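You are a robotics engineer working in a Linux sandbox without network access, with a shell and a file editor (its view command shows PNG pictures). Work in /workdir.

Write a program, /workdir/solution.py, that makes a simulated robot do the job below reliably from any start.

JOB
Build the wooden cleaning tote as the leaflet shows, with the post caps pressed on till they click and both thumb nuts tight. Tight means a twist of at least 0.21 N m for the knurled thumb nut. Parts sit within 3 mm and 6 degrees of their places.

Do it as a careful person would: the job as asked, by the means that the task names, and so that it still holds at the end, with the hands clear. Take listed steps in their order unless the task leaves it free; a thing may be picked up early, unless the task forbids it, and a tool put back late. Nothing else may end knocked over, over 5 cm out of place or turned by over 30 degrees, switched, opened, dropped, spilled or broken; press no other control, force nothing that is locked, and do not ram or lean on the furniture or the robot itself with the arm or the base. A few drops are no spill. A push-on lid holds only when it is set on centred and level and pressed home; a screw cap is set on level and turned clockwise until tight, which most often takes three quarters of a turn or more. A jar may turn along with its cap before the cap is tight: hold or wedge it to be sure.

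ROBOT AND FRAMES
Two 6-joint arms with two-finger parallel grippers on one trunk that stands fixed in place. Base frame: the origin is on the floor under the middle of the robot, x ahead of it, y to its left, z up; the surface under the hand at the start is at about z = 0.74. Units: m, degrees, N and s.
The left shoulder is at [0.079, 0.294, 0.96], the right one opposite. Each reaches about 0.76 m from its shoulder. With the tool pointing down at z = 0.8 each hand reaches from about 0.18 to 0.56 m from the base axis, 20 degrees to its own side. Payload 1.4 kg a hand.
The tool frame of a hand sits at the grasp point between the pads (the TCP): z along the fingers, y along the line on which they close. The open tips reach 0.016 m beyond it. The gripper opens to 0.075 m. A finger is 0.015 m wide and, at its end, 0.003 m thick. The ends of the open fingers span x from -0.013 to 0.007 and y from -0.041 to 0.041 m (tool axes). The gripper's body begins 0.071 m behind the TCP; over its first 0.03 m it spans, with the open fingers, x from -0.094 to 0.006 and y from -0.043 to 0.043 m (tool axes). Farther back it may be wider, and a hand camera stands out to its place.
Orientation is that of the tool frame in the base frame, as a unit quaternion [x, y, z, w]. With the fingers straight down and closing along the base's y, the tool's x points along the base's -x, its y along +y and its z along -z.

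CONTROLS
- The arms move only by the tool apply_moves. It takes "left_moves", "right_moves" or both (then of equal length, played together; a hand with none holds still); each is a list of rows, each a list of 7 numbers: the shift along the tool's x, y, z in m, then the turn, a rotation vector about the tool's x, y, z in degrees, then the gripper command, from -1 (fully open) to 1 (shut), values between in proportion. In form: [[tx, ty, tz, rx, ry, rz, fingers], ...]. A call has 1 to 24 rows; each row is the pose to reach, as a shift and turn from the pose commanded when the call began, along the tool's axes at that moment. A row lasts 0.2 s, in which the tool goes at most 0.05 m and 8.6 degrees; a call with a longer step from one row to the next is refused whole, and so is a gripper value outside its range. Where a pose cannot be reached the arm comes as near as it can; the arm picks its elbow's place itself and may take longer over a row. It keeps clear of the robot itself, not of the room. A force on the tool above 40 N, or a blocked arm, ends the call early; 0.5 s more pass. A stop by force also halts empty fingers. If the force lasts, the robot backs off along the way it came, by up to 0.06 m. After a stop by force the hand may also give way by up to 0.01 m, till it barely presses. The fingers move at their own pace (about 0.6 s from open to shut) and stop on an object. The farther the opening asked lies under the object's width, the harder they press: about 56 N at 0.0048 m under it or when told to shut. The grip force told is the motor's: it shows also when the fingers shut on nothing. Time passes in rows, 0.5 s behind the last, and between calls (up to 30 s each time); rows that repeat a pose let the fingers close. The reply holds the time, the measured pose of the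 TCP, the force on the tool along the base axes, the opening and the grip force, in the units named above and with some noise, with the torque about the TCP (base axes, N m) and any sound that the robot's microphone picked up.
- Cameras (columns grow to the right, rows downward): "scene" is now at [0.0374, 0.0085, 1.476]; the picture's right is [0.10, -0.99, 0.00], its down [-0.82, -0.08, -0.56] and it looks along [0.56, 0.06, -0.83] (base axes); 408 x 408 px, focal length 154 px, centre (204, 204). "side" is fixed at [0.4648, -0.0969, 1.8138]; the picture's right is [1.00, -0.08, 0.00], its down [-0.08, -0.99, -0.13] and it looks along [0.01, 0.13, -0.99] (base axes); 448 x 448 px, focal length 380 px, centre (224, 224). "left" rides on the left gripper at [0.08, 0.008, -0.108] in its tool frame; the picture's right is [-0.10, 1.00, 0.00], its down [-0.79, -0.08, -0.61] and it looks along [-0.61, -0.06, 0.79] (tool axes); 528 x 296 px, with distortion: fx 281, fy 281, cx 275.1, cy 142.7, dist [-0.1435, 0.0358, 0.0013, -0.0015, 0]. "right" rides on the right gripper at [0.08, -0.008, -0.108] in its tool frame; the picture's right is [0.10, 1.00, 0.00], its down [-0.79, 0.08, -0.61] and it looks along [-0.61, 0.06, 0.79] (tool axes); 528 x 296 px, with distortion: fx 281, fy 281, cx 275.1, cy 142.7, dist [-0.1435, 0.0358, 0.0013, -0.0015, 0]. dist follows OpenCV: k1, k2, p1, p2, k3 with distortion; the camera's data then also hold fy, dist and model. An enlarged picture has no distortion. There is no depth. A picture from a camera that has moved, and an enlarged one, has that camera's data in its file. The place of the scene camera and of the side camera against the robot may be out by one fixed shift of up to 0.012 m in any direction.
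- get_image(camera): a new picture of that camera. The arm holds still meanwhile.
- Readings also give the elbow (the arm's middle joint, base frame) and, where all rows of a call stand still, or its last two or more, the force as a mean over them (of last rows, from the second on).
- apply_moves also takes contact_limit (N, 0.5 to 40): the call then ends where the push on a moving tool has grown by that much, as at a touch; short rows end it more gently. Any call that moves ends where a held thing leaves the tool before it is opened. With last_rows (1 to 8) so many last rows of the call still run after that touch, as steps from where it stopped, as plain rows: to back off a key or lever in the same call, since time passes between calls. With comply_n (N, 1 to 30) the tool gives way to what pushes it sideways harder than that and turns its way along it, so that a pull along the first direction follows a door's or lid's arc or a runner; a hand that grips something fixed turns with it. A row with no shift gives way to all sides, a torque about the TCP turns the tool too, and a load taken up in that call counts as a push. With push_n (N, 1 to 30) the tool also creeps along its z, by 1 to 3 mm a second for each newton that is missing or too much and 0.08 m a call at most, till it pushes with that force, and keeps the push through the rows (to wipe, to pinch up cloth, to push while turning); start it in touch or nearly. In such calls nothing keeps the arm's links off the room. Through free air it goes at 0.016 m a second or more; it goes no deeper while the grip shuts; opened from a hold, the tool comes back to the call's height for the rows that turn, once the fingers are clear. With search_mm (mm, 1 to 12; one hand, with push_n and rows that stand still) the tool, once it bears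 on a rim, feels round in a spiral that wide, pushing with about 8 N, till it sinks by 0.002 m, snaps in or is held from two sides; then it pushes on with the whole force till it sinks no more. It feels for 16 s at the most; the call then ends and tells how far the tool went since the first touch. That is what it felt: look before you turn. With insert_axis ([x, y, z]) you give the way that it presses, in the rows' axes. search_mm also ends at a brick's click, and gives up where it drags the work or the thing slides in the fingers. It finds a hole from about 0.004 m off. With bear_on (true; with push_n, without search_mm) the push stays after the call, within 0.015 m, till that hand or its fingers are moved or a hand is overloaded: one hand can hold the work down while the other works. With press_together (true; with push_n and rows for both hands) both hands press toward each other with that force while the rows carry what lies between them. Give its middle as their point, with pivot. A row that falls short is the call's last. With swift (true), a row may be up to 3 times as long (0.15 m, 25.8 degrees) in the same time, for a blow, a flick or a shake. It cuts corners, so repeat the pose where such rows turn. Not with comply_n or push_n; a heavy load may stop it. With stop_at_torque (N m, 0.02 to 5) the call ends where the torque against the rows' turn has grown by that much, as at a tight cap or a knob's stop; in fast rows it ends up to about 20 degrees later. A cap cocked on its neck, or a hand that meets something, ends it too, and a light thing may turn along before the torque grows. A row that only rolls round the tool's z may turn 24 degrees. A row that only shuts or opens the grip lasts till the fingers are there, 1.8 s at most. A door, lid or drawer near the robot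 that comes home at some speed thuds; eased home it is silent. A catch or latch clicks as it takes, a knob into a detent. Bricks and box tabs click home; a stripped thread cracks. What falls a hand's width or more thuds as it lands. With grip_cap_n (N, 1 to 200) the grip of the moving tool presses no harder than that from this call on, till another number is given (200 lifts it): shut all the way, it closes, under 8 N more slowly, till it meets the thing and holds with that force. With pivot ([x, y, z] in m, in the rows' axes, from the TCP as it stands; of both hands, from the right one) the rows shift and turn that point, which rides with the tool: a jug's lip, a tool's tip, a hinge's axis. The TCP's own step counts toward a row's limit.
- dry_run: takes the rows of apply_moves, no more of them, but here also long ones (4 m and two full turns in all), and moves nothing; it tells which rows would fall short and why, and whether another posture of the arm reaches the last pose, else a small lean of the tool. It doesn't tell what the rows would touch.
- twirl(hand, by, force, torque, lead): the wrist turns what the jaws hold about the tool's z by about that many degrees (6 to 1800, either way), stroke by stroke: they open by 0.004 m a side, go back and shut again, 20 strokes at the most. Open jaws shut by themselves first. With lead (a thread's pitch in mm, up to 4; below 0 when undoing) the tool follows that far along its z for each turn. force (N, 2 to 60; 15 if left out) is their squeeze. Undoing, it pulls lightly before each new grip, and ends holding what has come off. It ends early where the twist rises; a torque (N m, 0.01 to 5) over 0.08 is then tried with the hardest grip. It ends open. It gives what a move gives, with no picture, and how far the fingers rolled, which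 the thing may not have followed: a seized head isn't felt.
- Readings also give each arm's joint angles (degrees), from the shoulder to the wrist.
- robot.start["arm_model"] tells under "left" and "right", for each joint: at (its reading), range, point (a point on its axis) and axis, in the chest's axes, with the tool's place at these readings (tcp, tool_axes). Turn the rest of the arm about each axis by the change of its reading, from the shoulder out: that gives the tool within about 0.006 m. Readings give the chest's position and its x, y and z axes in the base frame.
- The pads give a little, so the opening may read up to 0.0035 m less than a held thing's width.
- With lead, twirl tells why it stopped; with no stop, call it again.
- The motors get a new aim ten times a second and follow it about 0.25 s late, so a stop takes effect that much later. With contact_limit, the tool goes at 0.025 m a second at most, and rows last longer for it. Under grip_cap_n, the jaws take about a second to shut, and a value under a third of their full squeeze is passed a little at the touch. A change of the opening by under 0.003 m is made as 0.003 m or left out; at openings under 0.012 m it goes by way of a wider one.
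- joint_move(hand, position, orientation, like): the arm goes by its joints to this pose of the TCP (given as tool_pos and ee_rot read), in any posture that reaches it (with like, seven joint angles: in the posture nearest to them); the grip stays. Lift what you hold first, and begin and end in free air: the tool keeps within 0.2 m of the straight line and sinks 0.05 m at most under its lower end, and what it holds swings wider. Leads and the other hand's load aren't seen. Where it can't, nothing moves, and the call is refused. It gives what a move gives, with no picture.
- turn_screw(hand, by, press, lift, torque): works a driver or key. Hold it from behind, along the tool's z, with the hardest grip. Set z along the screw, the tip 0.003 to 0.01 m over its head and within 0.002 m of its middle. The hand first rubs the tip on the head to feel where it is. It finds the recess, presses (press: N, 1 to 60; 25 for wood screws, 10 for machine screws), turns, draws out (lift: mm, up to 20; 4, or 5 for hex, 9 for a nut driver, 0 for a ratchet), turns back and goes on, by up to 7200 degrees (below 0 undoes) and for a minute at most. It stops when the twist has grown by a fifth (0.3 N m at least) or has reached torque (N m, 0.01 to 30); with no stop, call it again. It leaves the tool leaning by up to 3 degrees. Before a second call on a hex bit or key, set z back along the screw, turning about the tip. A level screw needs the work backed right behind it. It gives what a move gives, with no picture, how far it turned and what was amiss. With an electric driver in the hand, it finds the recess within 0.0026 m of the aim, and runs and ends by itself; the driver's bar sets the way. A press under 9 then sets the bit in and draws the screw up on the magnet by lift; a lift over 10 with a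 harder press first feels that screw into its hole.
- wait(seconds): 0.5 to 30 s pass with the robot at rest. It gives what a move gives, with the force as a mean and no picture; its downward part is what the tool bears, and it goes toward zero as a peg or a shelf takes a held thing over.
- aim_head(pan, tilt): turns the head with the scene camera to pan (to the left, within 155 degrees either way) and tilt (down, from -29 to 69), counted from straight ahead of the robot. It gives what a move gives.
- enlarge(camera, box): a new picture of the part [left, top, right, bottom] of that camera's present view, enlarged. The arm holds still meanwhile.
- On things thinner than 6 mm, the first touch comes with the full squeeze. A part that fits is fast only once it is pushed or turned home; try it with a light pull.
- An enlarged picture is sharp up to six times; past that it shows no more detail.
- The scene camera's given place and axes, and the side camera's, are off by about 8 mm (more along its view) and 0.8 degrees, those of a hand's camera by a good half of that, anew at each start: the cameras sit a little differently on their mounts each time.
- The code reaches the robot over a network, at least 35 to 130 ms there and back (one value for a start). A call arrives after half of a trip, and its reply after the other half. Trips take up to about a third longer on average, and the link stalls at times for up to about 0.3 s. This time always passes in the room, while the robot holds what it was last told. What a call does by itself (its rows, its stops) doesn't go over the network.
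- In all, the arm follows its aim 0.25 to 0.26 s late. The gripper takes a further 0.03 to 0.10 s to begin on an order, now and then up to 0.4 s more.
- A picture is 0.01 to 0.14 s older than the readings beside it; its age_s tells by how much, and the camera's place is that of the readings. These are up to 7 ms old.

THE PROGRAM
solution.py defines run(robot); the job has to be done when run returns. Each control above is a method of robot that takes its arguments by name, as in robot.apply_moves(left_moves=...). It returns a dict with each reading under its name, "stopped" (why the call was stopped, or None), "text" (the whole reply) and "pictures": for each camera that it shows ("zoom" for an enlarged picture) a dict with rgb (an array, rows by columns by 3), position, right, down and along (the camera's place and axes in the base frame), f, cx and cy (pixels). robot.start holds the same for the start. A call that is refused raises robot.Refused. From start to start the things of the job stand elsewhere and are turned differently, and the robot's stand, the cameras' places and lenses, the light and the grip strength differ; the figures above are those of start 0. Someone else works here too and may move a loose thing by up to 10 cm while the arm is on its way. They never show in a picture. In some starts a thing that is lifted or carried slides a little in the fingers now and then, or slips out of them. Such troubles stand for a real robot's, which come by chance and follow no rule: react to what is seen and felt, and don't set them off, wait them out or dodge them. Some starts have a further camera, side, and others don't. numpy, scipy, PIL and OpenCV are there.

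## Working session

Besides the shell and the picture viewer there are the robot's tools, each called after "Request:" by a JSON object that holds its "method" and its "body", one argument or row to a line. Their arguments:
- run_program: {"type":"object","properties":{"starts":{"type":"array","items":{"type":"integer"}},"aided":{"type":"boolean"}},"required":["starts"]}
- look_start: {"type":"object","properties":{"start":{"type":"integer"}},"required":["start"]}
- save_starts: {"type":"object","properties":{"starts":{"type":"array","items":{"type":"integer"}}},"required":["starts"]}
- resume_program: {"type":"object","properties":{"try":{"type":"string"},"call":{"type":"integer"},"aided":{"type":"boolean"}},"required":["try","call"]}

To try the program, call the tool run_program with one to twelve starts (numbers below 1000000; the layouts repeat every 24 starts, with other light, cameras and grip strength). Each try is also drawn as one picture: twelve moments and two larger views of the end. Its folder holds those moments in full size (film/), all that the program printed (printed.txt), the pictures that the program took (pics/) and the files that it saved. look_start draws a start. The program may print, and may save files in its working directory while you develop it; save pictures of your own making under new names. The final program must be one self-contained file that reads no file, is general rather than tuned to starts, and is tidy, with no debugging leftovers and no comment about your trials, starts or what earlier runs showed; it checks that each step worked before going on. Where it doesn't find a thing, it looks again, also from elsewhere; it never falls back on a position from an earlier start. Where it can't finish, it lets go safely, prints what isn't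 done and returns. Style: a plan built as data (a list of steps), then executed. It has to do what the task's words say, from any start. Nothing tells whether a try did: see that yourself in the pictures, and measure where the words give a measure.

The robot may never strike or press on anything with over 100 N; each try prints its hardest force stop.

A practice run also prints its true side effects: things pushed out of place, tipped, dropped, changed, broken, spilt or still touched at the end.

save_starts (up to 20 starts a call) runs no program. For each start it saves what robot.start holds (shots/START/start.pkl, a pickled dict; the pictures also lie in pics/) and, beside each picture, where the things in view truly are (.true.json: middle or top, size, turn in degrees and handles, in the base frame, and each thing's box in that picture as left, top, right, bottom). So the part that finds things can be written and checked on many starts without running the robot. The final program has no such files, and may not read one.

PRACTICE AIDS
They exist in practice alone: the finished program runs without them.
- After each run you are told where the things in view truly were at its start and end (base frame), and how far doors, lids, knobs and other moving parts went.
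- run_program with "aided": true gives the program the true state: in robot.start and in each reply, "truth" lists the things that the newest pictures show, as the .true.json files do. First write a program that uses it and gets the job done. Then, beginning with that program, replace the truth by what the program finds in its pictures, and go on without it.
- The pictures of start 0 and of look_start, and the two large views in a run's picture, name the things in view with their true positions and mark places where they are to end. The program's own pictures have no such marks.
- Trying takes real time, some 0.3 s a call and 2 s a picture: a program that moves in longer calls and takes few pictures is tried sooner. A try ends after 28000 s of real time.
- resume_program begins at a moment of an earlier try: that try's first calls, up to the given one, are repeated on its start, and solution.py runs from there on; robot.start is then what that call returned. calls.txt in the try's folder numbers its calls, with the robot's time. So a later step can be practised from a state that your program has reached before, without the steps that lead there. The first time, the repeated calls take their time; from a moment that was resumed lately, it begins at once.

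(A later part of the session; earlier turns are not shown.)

View /workdir/runs/037_start308/film.png

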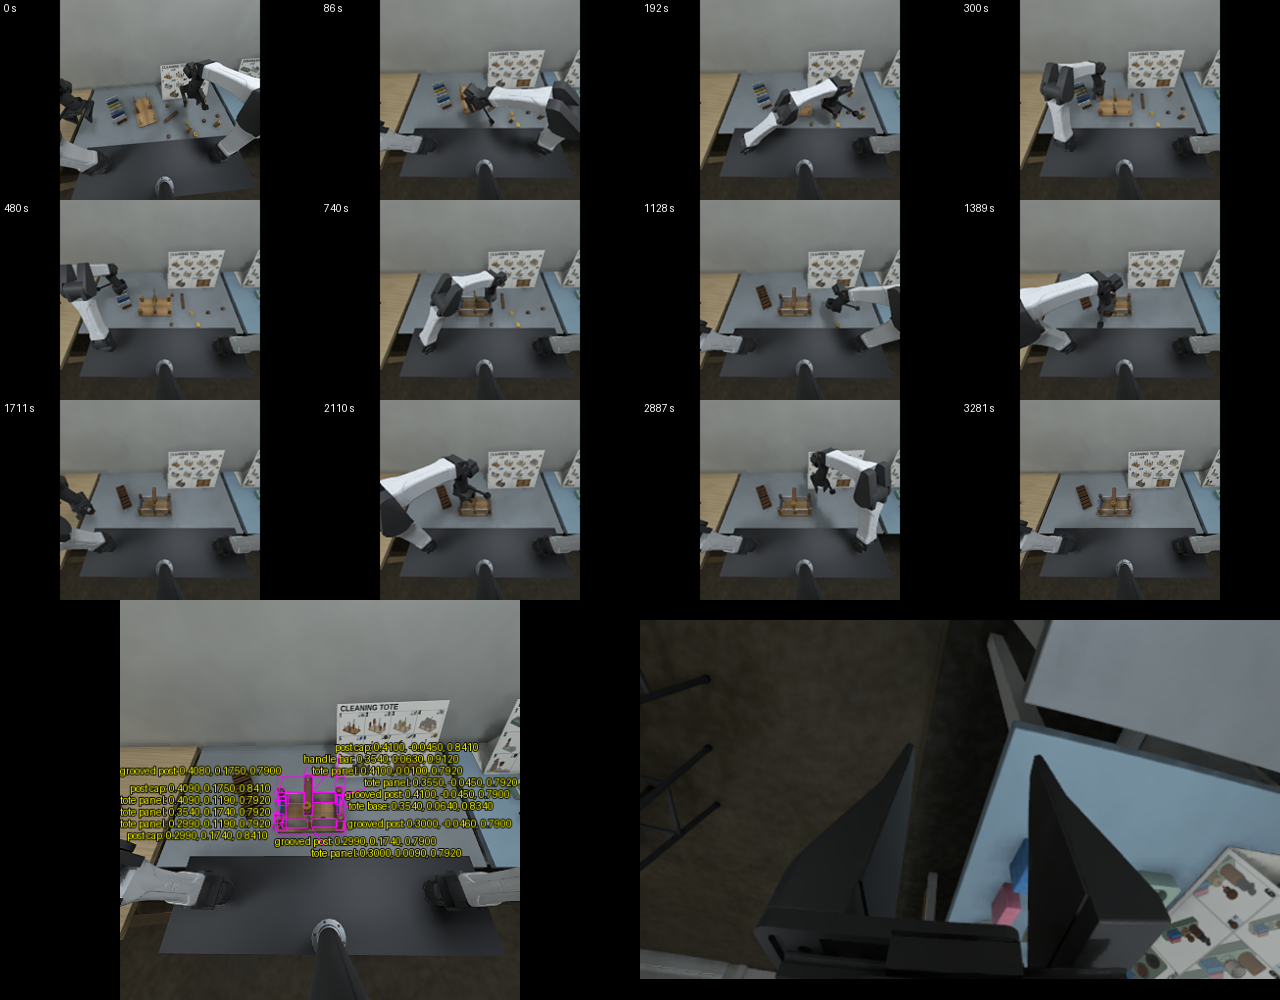

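View /workdir/runs/037_start311/film.png

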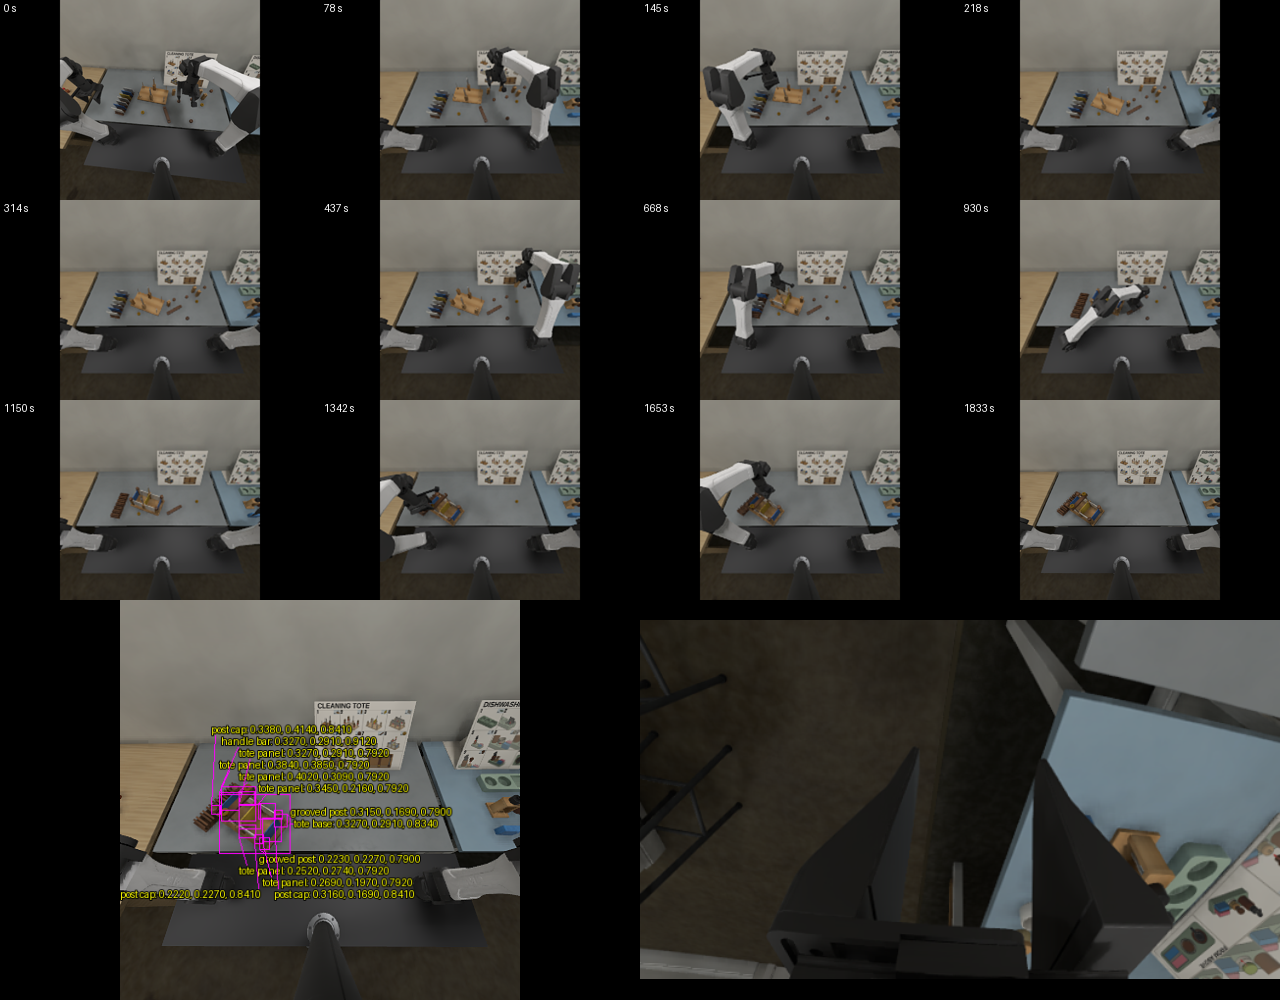

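```bash
cd /workdir && wc -l src/*; cat src/7*.py
```

```text
   139 src/00_head.py
    65 src/10_kin.py
   242 src/20_shapes.py
   227 src/30_vision.py
   117 src/35_filter.py
   311 src/38_world.py
   139 src/40_space.py
   186 src/50_arm.py
   432 src/60_choose.py
   444 src/70_job.py
   303 src/75_insert.py
    69 src/80_plan.py
  2674 total
# ------------------------------------------------------------------ skills

PAD = np.array([[0, 0, 8 * MM]])
SEATED = spread((0.6, 0.6, 4), (0.7, 0.7, 2))
IN_GRIP, FROM_SLOT = spread((1.5, 0.3, 1.5), (0.7, 2, 0.7)), spread((1.2, 0.3, 0.6), (0.7, 0.4, 0.7))
LOOK_AROUND = [(x, y) for y in (0.09, 0.27, 0.45) for x in (0.25, 0.48)]


class Job:
    """The skills that the steps of the plan call for."""

    def __init__(self, robot):
        self.robot, self.world = robot, World()
        self.arms = [Arm(robot, self.world, side) for side in SIDES]
        self.planner = Planner(self.world, self.arms)
        self.rack_home, self.tries_left, self.misses = None, 0, Counter()

    def use(self, arm):
        """Parks every arm but one."""
        for other in self.arms:
            if other is not arm:
                other.park()

    def holder(self):
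        return next((arm for arm in self.arms if arm.load()), None)

    # -- looking

    def survey(self):
        """Checks what is known and looks for what is not, with the head's camera."""
        world, lens = self.world, self.robot.start["pictures"]["scene"]
        self.use(None)
        if world.head is None:
            self.robot.aim_head(pan=0, tilt=61)
        boxes = [np.add((u, v, u, v), (-0.235, -0.235, 0.235, 0.235)) * lens["f"] + lens["cx"]
                 for v in (-0.17, 0.15) for u in (-0.6, -0.2, 0.2, 0.6)]
        data = stitch([self.robot.enlarge(camera="scene", box=[round(v) for v in box])["pictures"]["zoom"]
                       for box in boxes])
        world.head = world.head or Camera(world.belief, world.floor, camera_pose(data), spread((6, 6, 9), 0.6))
        picture = Picture(data, world.head)
        if world.table_edges is None:
            world.map_table(picture)
            world.find_stand(picture)
        for thing in world.children(world.table):
            world.track(picture, thing)
        world.find_lost(picture)
        for panel in world.children(world.rack) if world.rack.known() else ():
            world.observe(picture, panel, slacks=[IN_SLOT])
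        if not world.base.known():
            raise Trouble("the base is not to be seen")

    def calibrate(self):
        """Each hand's camera looks at its fingers, and at the base from postures that differ widely."""
        base = self.world.base
        for arm in self.arms:
            self.use(arm)
            views, costs = self.planner.views(arm, base.world()[:3, 3] + 0.04 * UP)
            postures, apart = backward(arm.side, views), np.full(len(views), 1.5)
            for k in range(5):
                best = np.argmax(apart - 0.3 * costs)
                apart = np.minimum(apart, norm(postures - postures[best]))
                arm.travel(views[best])
                if k == 0:
                    arm.find_fingers()
                if not self.world.track(arm.look(), base) and not base.known():
                    raise Trouble("the base is not where it was")

    def look_around(self):
        """Searches the table with the hands' cameras while anything is missing."""
        for arm, (x, y) in itertools.product(sorted(self.arms, key=lambda arm: arm.parked), LOOK_AROUND):
            if not self.world.missing():
                return
            views, costs = self.planner.views(arm, np.array([x, y * SIDES[arm.side], TABLE_Z]))
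            if len(views):
                self.use(arm)
                arm.travel(views[np.argmin(costs + RANDOM.random(len(costs)))])
                lost = self.world.missing()
                self.world.find_lost(arm.look())
                for thing in lost:
                    if thing.known() and not self.seen_from_aside(arm, thing):
                        thing.parent = None

    def seen_from_aside(self, arm, thing):
        return any(self.world.track(arm.look(), thing) for _ in self.side_views(arm, thing) if thing.known())

    def inspect(self, arm, thing):
        """Makes sure of a thing under the hand, from elsewhere if it is hidden here, and of its neighbours.

        At every second miss it counts as lost; at the others the rack does, whose slots are easily mistaken.
        """
        world, place = self.world, thing.world()[:3, 3]
        picture = arm.look()
        root = thing if thing.parent is world.table else thing.parent
        near = [t for t in world.children(world.table) if t.kind != "leaflet" and t is not root
                and norm(t.world()[:3, 3] - place) < 0.1 + t.shape.ball()[1]]
        if False in [world.track(picture, t) for t in [root] + near]:
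            raise Trouble("something has been moved")
        if thing.kind in HANDLING:
            picture, colour = arm.look(place, thing.shape.ball()[1] + 0.02), thing.colour
            screened = root is thing and world.fit(picture, thing).share() < 0.5
            if len(KINDS[thing.kind].rests) > 2 and not screened and world.turned_over(picture, thing):
                raise Misjudged(f"the {thing.kind} lies the other way round")
            seen = world.observe(picture, thing, slacks=[IN_SLOT] if root is world.rack else [])
            if screened and not seen:
                hover, seen = arm.tool.world(), self.seen_from_aside(arm, thing)
                if seen:
                    arm.travel(hover)
            if not seen or colour not in (None, thing.colour):
                self.misses[thing] += 1
                if self.misses[thing] % 2 and root is world.rack:
                    root.parent = None
                elif self.misses[thing] % 2 == 0 and not seen:
                    thing.parent = None
                raise Trouble(f"the {thing.kind} is not as it was seen before")

    def check_grip(self, arm):
        if not arm.holds(HANDLING[arm.load().kind].width):
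            raise Trouble(f"the {arm.load().kind} is not in the fingers")

    def check_load(self, arm, picture=None):
        """Measures how the part sits in the fingers, allowing for a slide or a knock."""
        self.check_grip(arm)
        part = arm.load()
        picture = picture or arm.look(part.world()[:3, 3], part.shape.ball()[1] + 0.01)
        axes = adjoint(inverse(part.T))
        creep, slide, knock = [axes @ spread((across, 0.1, along), (deg / 10, deg, deg / 10)) @ axes.T
                               for across, along, deg in ((0.3, 0.3, 0.3), (0.8, 5, 2), (6, 7, 12))]
        slide += spread((0, 0, 3), 0)
        part.loosen(creep)
        tiers = [[slide], [knock]] if part.kind == "panel" else [[slide, knock]]
        if all(self.world.observe(picture, part, slacks=slacks) is False for slacks in tiers):
            raise Unclear(f"the {part.kind} cannot be made out in the fingers")

    def side_views(self, arm, part):
        """Takes the hand's camera to places that see a part from its side, the nearest first."""
        views, costs = self.planner.views(arm, part.world()[:3, 3])
        eyes = apply(inverse(part.world()), (views @ arm.mount)[:, :3, 3])
        costs += norm(backward(arm.side, views) - arm.tool.q) - 8 * np.minimum(np.abs(eyes[:, 1]) / norm(eyes), 0.55)
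        for _ in range(min(3, len(views))):
            best = costs.argmin()
            costs += 3 * (norm(eyes - eyes[best]) < 0.15)
            arm.travel(views[best])
            yield

    def check_seat(self, arm, part, above=0.0):
        """Makes sure that a part sits in its seat; if not, it counts as loose or as lost."""
        world, expected, found = self.world, part.T, False
        for _ in itertools.chain([] if part.kind == "panel" else [None], self.side_views(arm, part)):
            picture = arm.look(part.world()[:3, 3], part.shape.ball()[1] + 0.05)
            slacks = [spread((1, 1, HANDLING[part.kind].release / MM / 2), 2)]
            if world.observe(picture, part.parent, True) and world.observe(picture, part, slacks=slacks):
                off = part.T[:3, 3] - part.seat[:3, 3]
                if norm(off[:2]) < 3 * MM and -2.5 * MM < off[2] < above + 2.5 * MM:
                    return
                found = off[2] > 0
                if not found:
                    part.attach(part.parent, expected, SEATED)
        world.unseat(part)
        part.parent = part.parent if found else None
        raise Trouble(f"the {part.kind} is not in its seat")

    # -- taking and setting down

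    def seize(self, arm, thing, grasp, opening, colour=None):
        """Goes to a thing, looks at it and shuts the fingers on it; the planner shuns that grasp from then on."""
        self.use(arm)
        arm.opening = opening
        planned = self.world.squared(thing) @ grasp
        self.planner.setbacks.append((arm.side, planned))
        arm.travel(raised(planned, HOVER))
        self.inspect(arm, thing)
        T = self.world.squared(thing) @ grasp
        if colour not in (None, thing.colour):
            raise Misjudged(f"the {thing.kind} is not {colour}")
        if norm(T[:3, 3] - planned[:3, 3]) > 0.012 or norm(to_twist(inverse(T) @ planned)[3:]) > 10 * DEG:
            raise Misjudged(f"the {thing.kind} stands otherwise than was thought")
        arm.settle(raised(T, HOVER - 5 * MM), PAD, 2.5 * MM, 6 * MM)
        arm.glide(raised(T, 1.5 * MM), GENTLE)
        if not arm.settle(T, PAD, 1.2 * MM, 1.2 * MM, 5) and norm(arm.miss(T, PAD)).max() > 5 * MM:
            raise Trouble(f"the fingers do not get to the {thing.kind}")
        arm.grip(0)

    def take(self, carry, colour=None):
        world, arm, part, way = self.world, carry.arm, carry.thing, HANDLING[carry.thing.kind]
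        self.seize(arm, part, carry.grasp, way.opening, colour)
        picture, shelved = arm.look(part.world()[:3, 3], part.shape.ball()[1] + 0.01), part.parent is world.rack
        doubt = FROM_SLOT if shelved and world.observe(picture, world.rack, True) else IN_GRIP
        start, before = arm.tool.world(), part.T
        off = to_twist(inverse(start) @ part.world() @ carry.grasp) * (1, 0, 1, 0, 1, 0)
        skew = min(map(to_twist, carry.hold @ inverse(carry.grasp) @ way.alike), key=norm)
        part.attach(arm.tool, from_twist(off) @ inverse(carry.hold), doubt + np.outer(skew, skew))
        if shelved:
            self.check_grip(arm)
            world.observe(picture, part)
            arm.rise(0.03, GENTLE)
            if world.observe(arm.look(), world.rack, True) is False:
                arm.glide(raised(start, -3 * MM), GENTLE)
                part.attach(world.rack, before, IN_SLOT)
                raise Trouble("the panel sticks in the rack")
        else:
            self.check_load(arm, picture)
        arm.rise(start[2, 3] - arm.tool.world()[2, 3] + max(way.lift, way.entry) + 5 * MM)
        self.check_load(arm)

    def let_go(self, arm, opening):
        arm.grip(opening)
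        arm.rise(HOVER + 5 * MM)

    def put_down(self, arm, spot):
        """Sets the held part down on a free spot of the table."""
        part = arm.load()
        way = HANDLING[part.kind]
        if spot is None:
            raise Trouble(f"there is no free spot for the {part.kind}")
        arm.travel(raised(spot, way.lift) @ inverse(part.T))
        with suppress(Unclear):
            self.check_load(arm)
        T, foot = spot @ inverse(part.T), apply(part.T, part.shape.bounds()[0][None] * UP)
        arm.glide(raised(T, 8 * MM))
        arm.settle(raised(T, 6 * MM), np.vstack([PAD, foot]), 2 * MM, 3 * MM, 3)
        arm.follow([raised(arm.command, -arm.miss(T, foot)[0, 2] - 4 * MM)], GENTLE)
        self.world.set_down(part, part.world(), 2, 3)
        self.let_go(arm, way.opening)
        if self.world.track(arm.look(spot[:3, 3], part.shape.ball()[1] + 0.025), part) is False:
            raise Trouble(f"the {part.kind} did not stay where it was set down")

    def empty_hand(self, seat=None, shelve=True):
        """A held panel goes back into the rack, any other part onto the table."""
        arm = self.holder()
        if arm and arm.load().kind == "panel" and shelve:
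            slots = [slot for slot in SLOTS if not self.world.occupant(slot)]
            holds = inverse(arm.load().T)[None]
            Shelving(self, arm, min(slots, key=lambda slot: self.planner.placings(arm, slot, holds)[0][0])).run()
        elif arm:
            self.use(arm)
            onward = seat if seat and seat.kind == arm.load().kind else None
            self.put_down(arm, self.planner.ferry(arm.load(), onward, arm)[1])

    def move_aside(self, part, depth=0):
        """Sets a part on a free spot, after moving whatever keeps the hand from it."""
        self.make_way(part, depth)
        carry, spot = self.planner.ferry(part)
        if spot is None:
            raise DeadEnd(f"there is no way to get at a {part.kind}", [part])
        self.take(carry)
        self.put_down(carry.arm, spot)

    def make_way(self, part, depth=0):
        """Moves what makes a part hard to take, as far as it can be moved."""
        with suppress(DeadEnd):
            for level in range(depth, 4):
                thing, area = self.planner.hindrance(part, AWKWARD + DEAD_END * depth)
                if thing is None:
                    return
                with self.planner.keeping_free(area):
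                    if thing is self.world.base:
                        self.bring_base(SEATS)
                    else:
                        self.move_aside(thing, level + 1)

    def lay_out(self, seats):
        self.empty_hand()
        base = self.world.base
        hemmed_in = self.planner.hemmed_in(seats, base.world(), 0.7, but=[base, *self.world.children(base)])
        for part in sorted(hemmed_in, key=lambda part: self.planner.easiest_pick(part).cost):
            self.move_aside(part)
        if hemmed_in:
            self.bring_base(seats)

    def haul(self, fixture, haul, opening, handle=None):
        """Clears the way for the base or the rack and moves it."""
        arm = haul.arm
        with self.planner.keeping_free(outline(fixture.shape, haul.path)):
            self.empty_hand()
            for part in haul.blockers:
                self.move_aside(part)
        self.seize(arm, handle or fixture, inverse(handle.T) @ haul.grasp if handle else haul.grasp, opening)
        self.drag(arm, fixture, haul.path[1:])
        self.let_go(arm, opening)
        self.world.set_down(fixture, fixture.world(), 3, 2)
        if not self.world.track(arm.look(), fixture):
            fixture.parent = None
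            raise Trouble(f"the {fixture.kind} is not where it was set down")

    def drag(self, arm, fixture, path):
        """Leads a gripped fixture through some poses, watching it: it trails the hand and may turn in the fingers."""
        world, start = self.world, arm.tool.world()
        lead = raised(start, 4 * MM if fixture is world.base else 0)
< truncated lines 302-416 >
...as left the fingers right over a slot or a seat is looked for there first."""
        world, place = self.world, part.world()[:2, 3]
        part.parent = None
        for seat in SLOTS + SEATS:
            over = norm((world.fixture(seat).world() @ seat.T)[:2, 3] - place) < 5 * MM
            if over and seat.kind == part.kind and not world.occupant(seat):
                part.seat = seat.T
                part.attach(world.fixture(seat), raised(seat.T, 5 * MM * (seat.kind in ("cap", "nut"))), SEATED)
                if seat.kind == "cap":
                    world.unseat(part)

    def back_off(self):
        """Lifts the hands clear; a part that is well in the fingers stays there."""
        for arm in self.arms:
            if not arm.parked:
                part = arm.load()
                if part and not arm.holds(HANDLING[part.kind].width):
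                    self.lose(part)
                if arm.opening == 0 and not arm.load():
                    arm.grip(arm.gap() + SLACK)
                arm.rise(np.clip(TABLE_Z + 0.24 - arm.tool.world()[2, 3], 0, 0.15))

    def recover(self, trouble):
        """Backs off, checks the whole table and finds again whatever has gone missing."""
        self.back_off()
        if isinstance(trouble, DeadEnd):
            self.use(None)
            self.planner.setbacks.clear()
            for part in trouble.suspects:
                self.world.forget(part)
        self.survey()
        self.look_around()

    def open_hands(self):
        """Lets go of what can be neither put in nor put away."""
        for arm in self.arms:
            if arm.opening == 0:
                for part in self.world.children(arm.tool):
                    part.parent = None
                self.let_go(arm, arm.gap() + SLACK)


class Insertion:
    """Puts the part that an arm holds into its seat."""

    DOUBT = SEATED

    def __init__(self, job, arm, seat):
        self.job, self.world, self.arm, self.seat = job, job.world, arm, seat
        self.part, self.way = arm.load(), HANDLING[seat.kind]
        self.fixture, self.entry = job.world.fixture(seat), self.way.entry
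        self.turn = job.planner.placings(arm, seat, inverse(self.part.T)[None], self.part)[1][0]
        low, high = self.part.shape.bounds()
        self.feet = np.array([(x * (high[0] - high[1]), 0, low[2]) for x in (-1, 1)])
        self.sag = np.eye(4)

    def goal(self, height, offset=np.eye(4)):
        """The tool's pose with the part at a height over its seat."""
        return self.fixture.world() @ self.seat.T @ raised(offset, height) @ self.turn @ inverse(self.part.T)

    def command(self, height, offset=np.eye(4)):
        return self.sag @ self.arm.aim(self.goal(height, offset))

    def points(self):
        return apply(self.part.T, self.feet)

    def height(self):
        return self.arm.miss(self.goal(0), self.points())[:, 2].mean()

    def sight(self):
        """Measures the part against its fixture in one enlarged picture."""
        world, arm = self.world, self.arm
        picture = arm.look(apply(self.part.world(), self.feet).mean(0), self.part.shape.ball()[1] + 0.03)
        self.job.check_load(arm, picture)
        self.fixture.loosen(resting_spread(self.fixture.T, 0.3, 0.1))
        if not world.track(picture, self.fixture):
            raise Trouble(f"the {self.fixture.kind} cannot be made out")

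    def approach(self):
        arm, height = self.arm, self.entry + 0.025
        self.job.use(arm)
        efforts = [arm.space().effort(np.array([self.goal(height, T) for T in way])).sum() for way in self.seat.ways_in]
        offsets = self.seat.ways_in[np.argmin(efforts)]
        arm.travel(self.goal(height, offsets[0]))
        self.fixture.loosen(resting_spread(self.fixture.T, 0.7, 0.5))
        if not self.world.track(arm.look(), self.fixture):
            raise Trouble(f"the {self.fixture.kind} is not where it was")
        self.sight()
        for offset in [*offsets, np.eye(4)]:
            height = max(height - 0.009, self.entry + 8 * MM)
            arm.glide(self.goal(height, offset), GENTLE)
            arm.settle(self.goal(height, offset), self.points(), 1.2 * MM, 3 * MM, 4)

    def line_up(self):
        """Holds the part just over its opening, and notes how far the command has to lead for that."""
        self.sight()
        self.arm.settle(self.goal(self.entry + 4 * MM), self.points(), 0.6 * MM, 1.5 * MM)
        self.sag = self.arm.command @ inverse(self.arm.aim(self.goal(self.height())))

    def wiggle(self, radius):
        """Offsets that lead round a circle and twist to and fro."""
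        angles = np.linspace(0, 2 * np.pi, 12, endpoint=False)
        twist = min(radius / self.part.shape.bounds()[1][0], 3 * DEG)
        return [*(shift(radius * np.cos(angles), radius * np.sin(angles)) @ turn("z", twist * np.sin(2 * angles)))]

    def lower(self, floor, stalls):
        """Lowers the part to a height under a light push: centred till it is in, wiggled wherever it sticks."""
        aimed, stalled = self.height(), 0
        while self.height() > floor + 1.5 * MM and stalled <= stalls:
            before = self.height()
            guided = not stalled and before < self.entry - 4 * MM
            target = min(before - 8 * MM, max(before - 0.017, floor - 5 * MM) if guided else np.inf)
            offsets = self.wiggle((0.4 + 0.8 * stalled) * MM) if stalled else []
            if before > self.entry - 1.5 * MM:
                self.sag = shift(*-0.8 * self.arm.miss(self.goal(0), self.points()).mean(0)[:2]) @ self.sag
            self.arm.send([self.command(h) for h in np.linspace(aimed, target, 4)[1:]]
                          + [self.command(target, offset) for offset in offsets + [np.eye(4)]])
            aimed, stalled = target, 0 if self.height() < before - 3.5 * MM else stalled + 1
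            if offsets:
                self.fixture.loosen(resting_spread(self.fixture.T, 0.8, 0.5))
        return self.height() <= floor + 1.5 * MM

    def lowest(self):
        """How far down the hand takes the part."""
        return 0

    def put_in(self):
        """One attempt from just over the opening; True if the part has not jammed on its way and can be let go."""
        lowest = self.lowest()
        if self.lower(self.entry - 7 * MM, 3):
            self.lower(lowest, 2)
        return self.height() < min(self.way.release + 3 * MM, lowest + 0.011)

    def ease_off(self):
        self.arm.follow([self.command(self.height() - MM)], GENTLE)

    def hand_over(self, height=0.0):
        """From now on the part belongs to its fixture."""
        self.part.seat = self.seat.T
        self.part.attach(self.fixture, self.seat.T @ raised(self.turn, height), self.DOUBT)

    def holds_fast(self):
        """Tries the part with a light pull."""
        self.ease_off()
        height = self.height()
        self.arm.follow([self.command(height + 0.014)], GENTLE)
        return self.height() < height + 4.5 * MM

    def run(self):
        self.approach()
        for _ in range(2):
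            self.line_up()
            if self.put_in():
                return self.finish()
            self.arm.follow([self.command(self.entry + 9 * MM)], GENTLE)
        raise Trouble(f"the {self.seat.kind} does not go in")

    def finish(self):
        self.ease_off()
        self.hand_over()
        self.job.let_go(self.arm, self.way.width + SLACK)
        self.verify()

    def verify(self):
        self.job.check_seat(self.arm, self.part)


class PanelInsertion(Insertion):
    """Where the hand has no room to go along, a panel slides the rest of the way by itself."""

    def lowest(self):
        heights = np.arange(self.way.release, -MM, -2 * MM)
        space = Space(self.world, self.arm.tool, self.way.width + SLACK, but=[self.part])
        room = space.room(backward(self.arm.side, np.array([self.goal(h) for h in heights])))[0]
        return max(heights[room < 8 * MM], default=5 * MM)


class Shelving(Insertion):
    """Stands a panel in a slot of the rack."""

    DOUBT = spread((3, 1, 0.3), (2, 0.3, 1))

    def __init__(self, job, arm, seat):
        super().__init__(job, arm, seat)
        self.entry = 0.02

    def approach(self):
        self.job.use(self.arm)
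        self.arm.travel(self.goal(self.way.lift + 0.01))
        self.sight()
        for height in (0.06, self.entry + 0.012):
            self.arm.glide(self.goal(height), GENTLE)
            self.arm.settle(self.goal(height), self.points(), 1.5 * MM, 3 * MM, 4)

    def put_in(self):
        self.lower(3 * MM, 3)
        return self.height() < 0.013

    def verify(self):
        self.job.inspect(self.arm, self.part)


class CapInsertion(Insertion):
    """A cap is pressed, harder step by step, till it is heard to snap home."""

    def put_in(self):
        arm = self.arm
        arm.snapped = False
        self.lower(1.5 * MM, 1)
        for _ in range(12):
            if arm.snapped or arm.reply[arm.side + "_ft_force"][2] > 22 or self.height() < -4 * MM:
                break
            arm.send([raised(arm.command, -3 * MM)] * 2)
        return arm.snapped or self.holds_fast()

    def verify(self):
        if not self.arm.snapped:
            self.job.check_seat(self.arm, self.part)
            print(f"The {self.seat.name} holds fast in its seat, though no click was heard.")


class NutInsertion(Insertion):
    """A nut is set on its stud and given a first turn under a light push."""

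    def __init__(self, job, arm, seat):
        super().__init__(job, arm, seat)
        stroke = job.planner.stroke(arm, seat, inverse(self.part.T))
        if len(stroke) < SHORTEST_STROKE:
            raise Trouble("the wrist has no room to turn the nut")
        self.turn, self.stroke = stroke[0], inverse(stroke[0]) @ stroke

    def put_in(self):
        """Where the arm's reach ends midway, the nut may have caught its thread and is not lifted."""
        self.lower(self.entry - 2.7 * MM, 2)
        height, first = self.height(), self.turn
        with suppress(OutOfReach):
            self.arm.send([self.command(height - 6 * MM, T) for T in self.stroke])
            self.turn = self.stroke[-1] @ first
            if self.height() > self.entry - 1.2 * MM and not self.holds_fast():
                self.turn = first
                self.arm.send([self.command(height + 0.01, T) for T in self.stroke[::-1]])
                return False
        self.turn = turn("z", heading(inverse(self.fixture.world() @ self.seat.T) @ self.part.world()))
        return True

    def finish(self):
        with suppress(OutOfReach):
            self.ease_off()
        self.hand_over(self.height())
        self.arm.grip(self.way.opening)


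class Tightening:
    """Runs a started nut down its stud by strokes of the wrist, till it takes the twist."""

    PITCH, STOP, PROOF = 1.25 * MM, 0.3, 0.42

    def __init__(self, job, seat):
        self.job, self.world, self.seat, self.way = job, job.world, seat, HANDLING["nut"]
        self.nut = self.world.occupant(seat)
        options = [(arm, T, job.planner.stroke(arm, seat, T)) for arm in job.arms
                   for T in raised(self.way.holds[:2], 2 * MM)]
        self.arm, self.hold, self.stroke = max(
            options, key=lambda option: len(option[2]) - 6 * option[0].parked - 16 * tilt_cost(option[1][None])[0])
        if len(self.stroke) < SHORTEST_STROKE:
            raise Trouble("the wrist has no room to turn the nut")
        self.sag = np.eye(4)

    def height(self):
        return self.nut.T[2, 3] - self.seat.T[2, 3]

    def goal(self, offset, lift=0.0):
        return self.world.base.world() @ self.seat.T @ raised(offset, self.height() + lift) @ self.hold

    def commands(self, offsets, lift):
        return [self.sag @ self.arm.aim(self.goal(T, lift)) for T in offsets]

    def angle(self):
        """How far the hand has come in its stroke."""
        return (0.3 - heading(self.arm.tool.world() @ inverse(self.goal(self.stroke[0])))) % (2 * np.pi) - 0.3

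    def sight(self):
        world, picture = self.world, self.arm.look(self.nut.world()[:3, 3], 0.05)
        world.base.loosen(resting_spread(world.base.T, 1, 1))
        self.nut.loosen(spread((0, 0, 0.5), 0))
        seen = world.observe(picture, self.nut)
        if not world.track(picture, world.base):
            raise Trouble("the base cannot be made out")
        if not (seen or world.observe(picture, self.nut, slacks=[spread((0, 0, 3), 0)])):
            self.arm.rise(HOVER)
            self.job.check_seat(self.arm, self.nut, self.way.entry)
            raise Trouble("the nut is hard to make out")

    def approach(self):
        arm = self.arm
        self.job.use(arm)
        arm.opening = self.way.opening
        if norm(arm.miss(self.goal(self.stroke[0]), PAD)).max() < 0.02:
            arm.rise(0.025)
        arm.travel(self.goal(self.stroke[0], 0.026))
        self.world.track(arm.look(), self.world.base)
        self.sight()
        arm.settle(self.goal(self.stroke[0], 0.022), PAD, 2 * MM, 4 * MM)
        arm.glide(self.goal(self.stroke[0], MM), GENTLE)

    def prove(self):
        """Turns on by small steps; True once the nut is felt to bear plainly more than the twist that is asked."""
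        first = self.angle()
        for angle in np.arange(first, min(first + 60 * DEG, (len(self.stroke) - 1) * STROKE_STEP), 1.5 * DEG):
            self.arm.send(self.commands([self.stroke[0] @ turn("z", -angle - 1.5 * DEG)] * 3, -3 * MM))
            if self.arm.twist() > self.PROOF:
                print(f"The {self.seat.name} bears {self.arm.twist():.2f} N m.")
                return True
        return False

    def turn_once(self):
        """Grips the nut, turns it as far as the wrist goes and comes back open; True if it is tight."""
        arm, start = self.arm, self.goal(self.stroke[0])
        arm.settle(start, PAD, MM, 1.5 * MM, 3)
        self.sag = arm.command @ inverse(arm.aim(start))
        arm.grip(0)
        if not arm.holds(self.way.width):
            raise Trouble("the nut is not in the fingers")
        tight = arm.send(self.commands(self.stroke, -3 * MM), self.STOP) and self.height() < 5 * MM and self.prove()
        reached = self.stroke[0] @ turn("z", -self.angle())
        arm.send(self.commands([reached], 0))
        arm.grip(self.way.opening)
        if not tight:
            arm.send(self.commands(self.stroke[max(0, int(self.angle() / STROKE_STEP))::-1], MM))
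        return tight

    def run(self):
        self.approach()
        heights, patience = [self.height()], int(3 * 2 * np.pi / (len(self.stroke) * STROKE_STEP))
        while not self.turn_once():
            self.sight()
            heights.append(self.height())
            if len(heights) > patience and heights[-patience - 1] - heights[-1] < 0.8 * self.PITCH:
                raise Trouble("the nut does not run down its stud")
        self.arm.rise(HOVER)


INSERTIONS = {"panel": PanelInsertion, "cap": CapInsertion, "nut": NutInsertion}
```

```bash
cd /workdir && sed -n 295,420p src/70_job.py
```

```text
                    lead = raised(planar(goal) @ inverse(now) @ lead, level - tool[2, 3])
                    if np.isinf(arm.space().reach(lead)) or norm(lead[:3, 3] - tool[:3, 3]) > 0.09:
                        raise Trouble(f"the {fixture.kind} has to be gripped anew")
                    arm.follow([sag @ arm.aim(lead)], STEADY)
                    world.set_down(fixture, planar(arm.tool.world()) @ inverse(planar(tool)) @ now, 4, 3)
                    fixture.loosen(spread(1.5, 1))
                    if world.track(arm.look(), fixture) is False:
                        raise Trouble(f"the {fixture.kind} does not come along")
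                    if norm(outline(fixture.shape, fixture.world()) - outline(fixture.shape, goal)).max() < 0.015:
                        break
                else:
                    raise Trouble(f"the {fixture.kind} sticks")
        finally:
            # With the pull still on, the hand would spring forward as it opens.
            arm.follow([sag @ arm.aim(planar(arm.tool.world()) @ attitude)], GENTLE)

    def draw_rack_near(self, seat=None):
        if not self.world.rack.known():
            raise Trouble("the rack is not to be seen")
        if self.rack_home is None:
            self.rack_home = self.world.rack.world()
            self.planner.reserved = [footprint(self.world.rack)]
        haul, handle = self.planner.rack_haul(seat)
        if haul:
            self.haul(self.world.rack, haul, HANDLING["panel"].opening, handle)

    def put_rack_back(self):
        def astray():
            off = inverse(self.rack_home) @ self.world.rack.world()
            return norm(off[:2, 3]) > 0.036 or abs(wrap(heading(off), np.pi)) > 15 * DEG

        if astray():
            self.haul(self.world.rack, self.planner.rack_return(self.rack_home), RAIL_OPENING)
        if astray():
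            raise Trouble("the rack is not back in its place")

    def bring_base(self, seats):
        haul = self.planner.base_haul([seat for seat in seats if not self.world.occupant(seat)])
        if haul:
            self.haul(self.world.base, haul, PILLAR_OPENING)

    # -- putting in

    def candidates(self, seat):
        """The parts that may go into a seat, the nearest first; only one, if that has stuck on its way in."""
        place, loose = (self.world.base.world() @ seat.T)[:2, 3], self.planner.loose
        if not loose(seat.kind, seat.colour) and all(thing.kind != seat.kind for thing in self.world.missing()):
            for part in loose(seat.kind):
                part.colour = None
        parts = sorted(loose(seat.kind, seat.colour), key=lambda t: norm(t.world()[:2, 3] - place))
        if not parts:
            raise Trouble(f"no {seat.name} is to be seen")
        return self.planner.stuck(seat) or parts

    def fetch(self, seat):
        """Takes a part for a seat, by way of a free spot if no arm can well bring one straight there."""
        self.tries_left = 0
        if all(np.isinf(self.planner.seat_costs(arm, seat)).all() for arm in self.arms):
            self.bring_base(SEATS)
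        carry, spot = self.planner.supply(seat, self.candidates(seat))
        if carry.cost > AWKWARD:
            if seat.kind != "panel":
                self.make_way(carry.thing or self.candidates(seat)[0])
            elif np.isinf(carry.cost):
                self.draw_rack_near(DIVIDER)
                self.bring_base(SEATS)
            carry, spot = self.planner.supply(seat, self.candidates(seat))
        for _ in range(4):
            if spot is None:
                break
            self.take(carry)
            self.put_down(carry.arm, spot)
            if carry.thing.rest is KINDS[seat.kind].rests[0]:
                carry, spot = self.planner.carry(seat, self.candidates(seat)), None
            else:
                carry, spot = self.planner.ferry(carry.thing, seat)
        if np.isinf(carry.cost) or spot is not None:
            suspects = [] if seat.kind == "panel" else self.candidates(seat)[:1]
            raise DeadEnd(f"no {seat.kind} can be brought to its place", suspects)
        self.tries_left = 2
        self.take(carry, seat.colour)

    def suits(self, arm, seat):
        """Whether the part that an arm holds can go into a seat as it is held."""
        return (arm.load() in self.planner.loose(seat.kind, seat.colour)
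                and np.isfinite(self.planner.placings(arm, seat, inverse(arm.load().T)[None])[0][0]))

    def install(self, seat):
        """Puts a part in; one that has twice not gone in is set down and gripped anew."""
        arm = self.holder()
        if self.world.occupant(seat):
            return self.check_seat(min(self.arms, key=lambda arm: arm.parked), self.world.occupant(seat))
        if arm and not (self.tries_left and self.suits(arm, seat)):
            self.tries_left = 1
            self.empty_hand(seat)
        if not self.holder():
            self.fetch(seat)
        self.tries_left -= 1
        INSERTIONS.get(seat.kind, Insertion)(self, self.holder(), seat).run()

    def tighten(self, seat):
        if not self.world.occupant(seat):
            self.install(seat)
        Tightening(self, seat).run()

    # -- after trouble

    def lose(self, part):
        """A part that has left the fingers right over a slot or a seat is looked for there first."""
        world, place = self.world, part.world()[:2, 3]
        part.parent = None
        for seat in SLOTS + SEATS:
            over = norm((world.fixture(seat).world() @ seat.T)[:2, 3] - place) < 5 * MM
            if over and seat.kind == part.kind and not world.occupant(seat):
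                part.seat = seat.T
                part.attach(world.fixture(seat), raised(seat.T, 5 * MM * (seat.kind in ("cap", "nut"))), SEATED)
                if seat.kind == "cap":
                    world.unseat(part)

    def back_off(self):
        """Lifts the hands clear; a part that is well in the fingers stays there."""
        for arm in self.arms:
            if not arm.parked:
                part = arm.load()
                if part and not arm.holds(HANDLING[part.kind].width):
                    self.lose(part)
```

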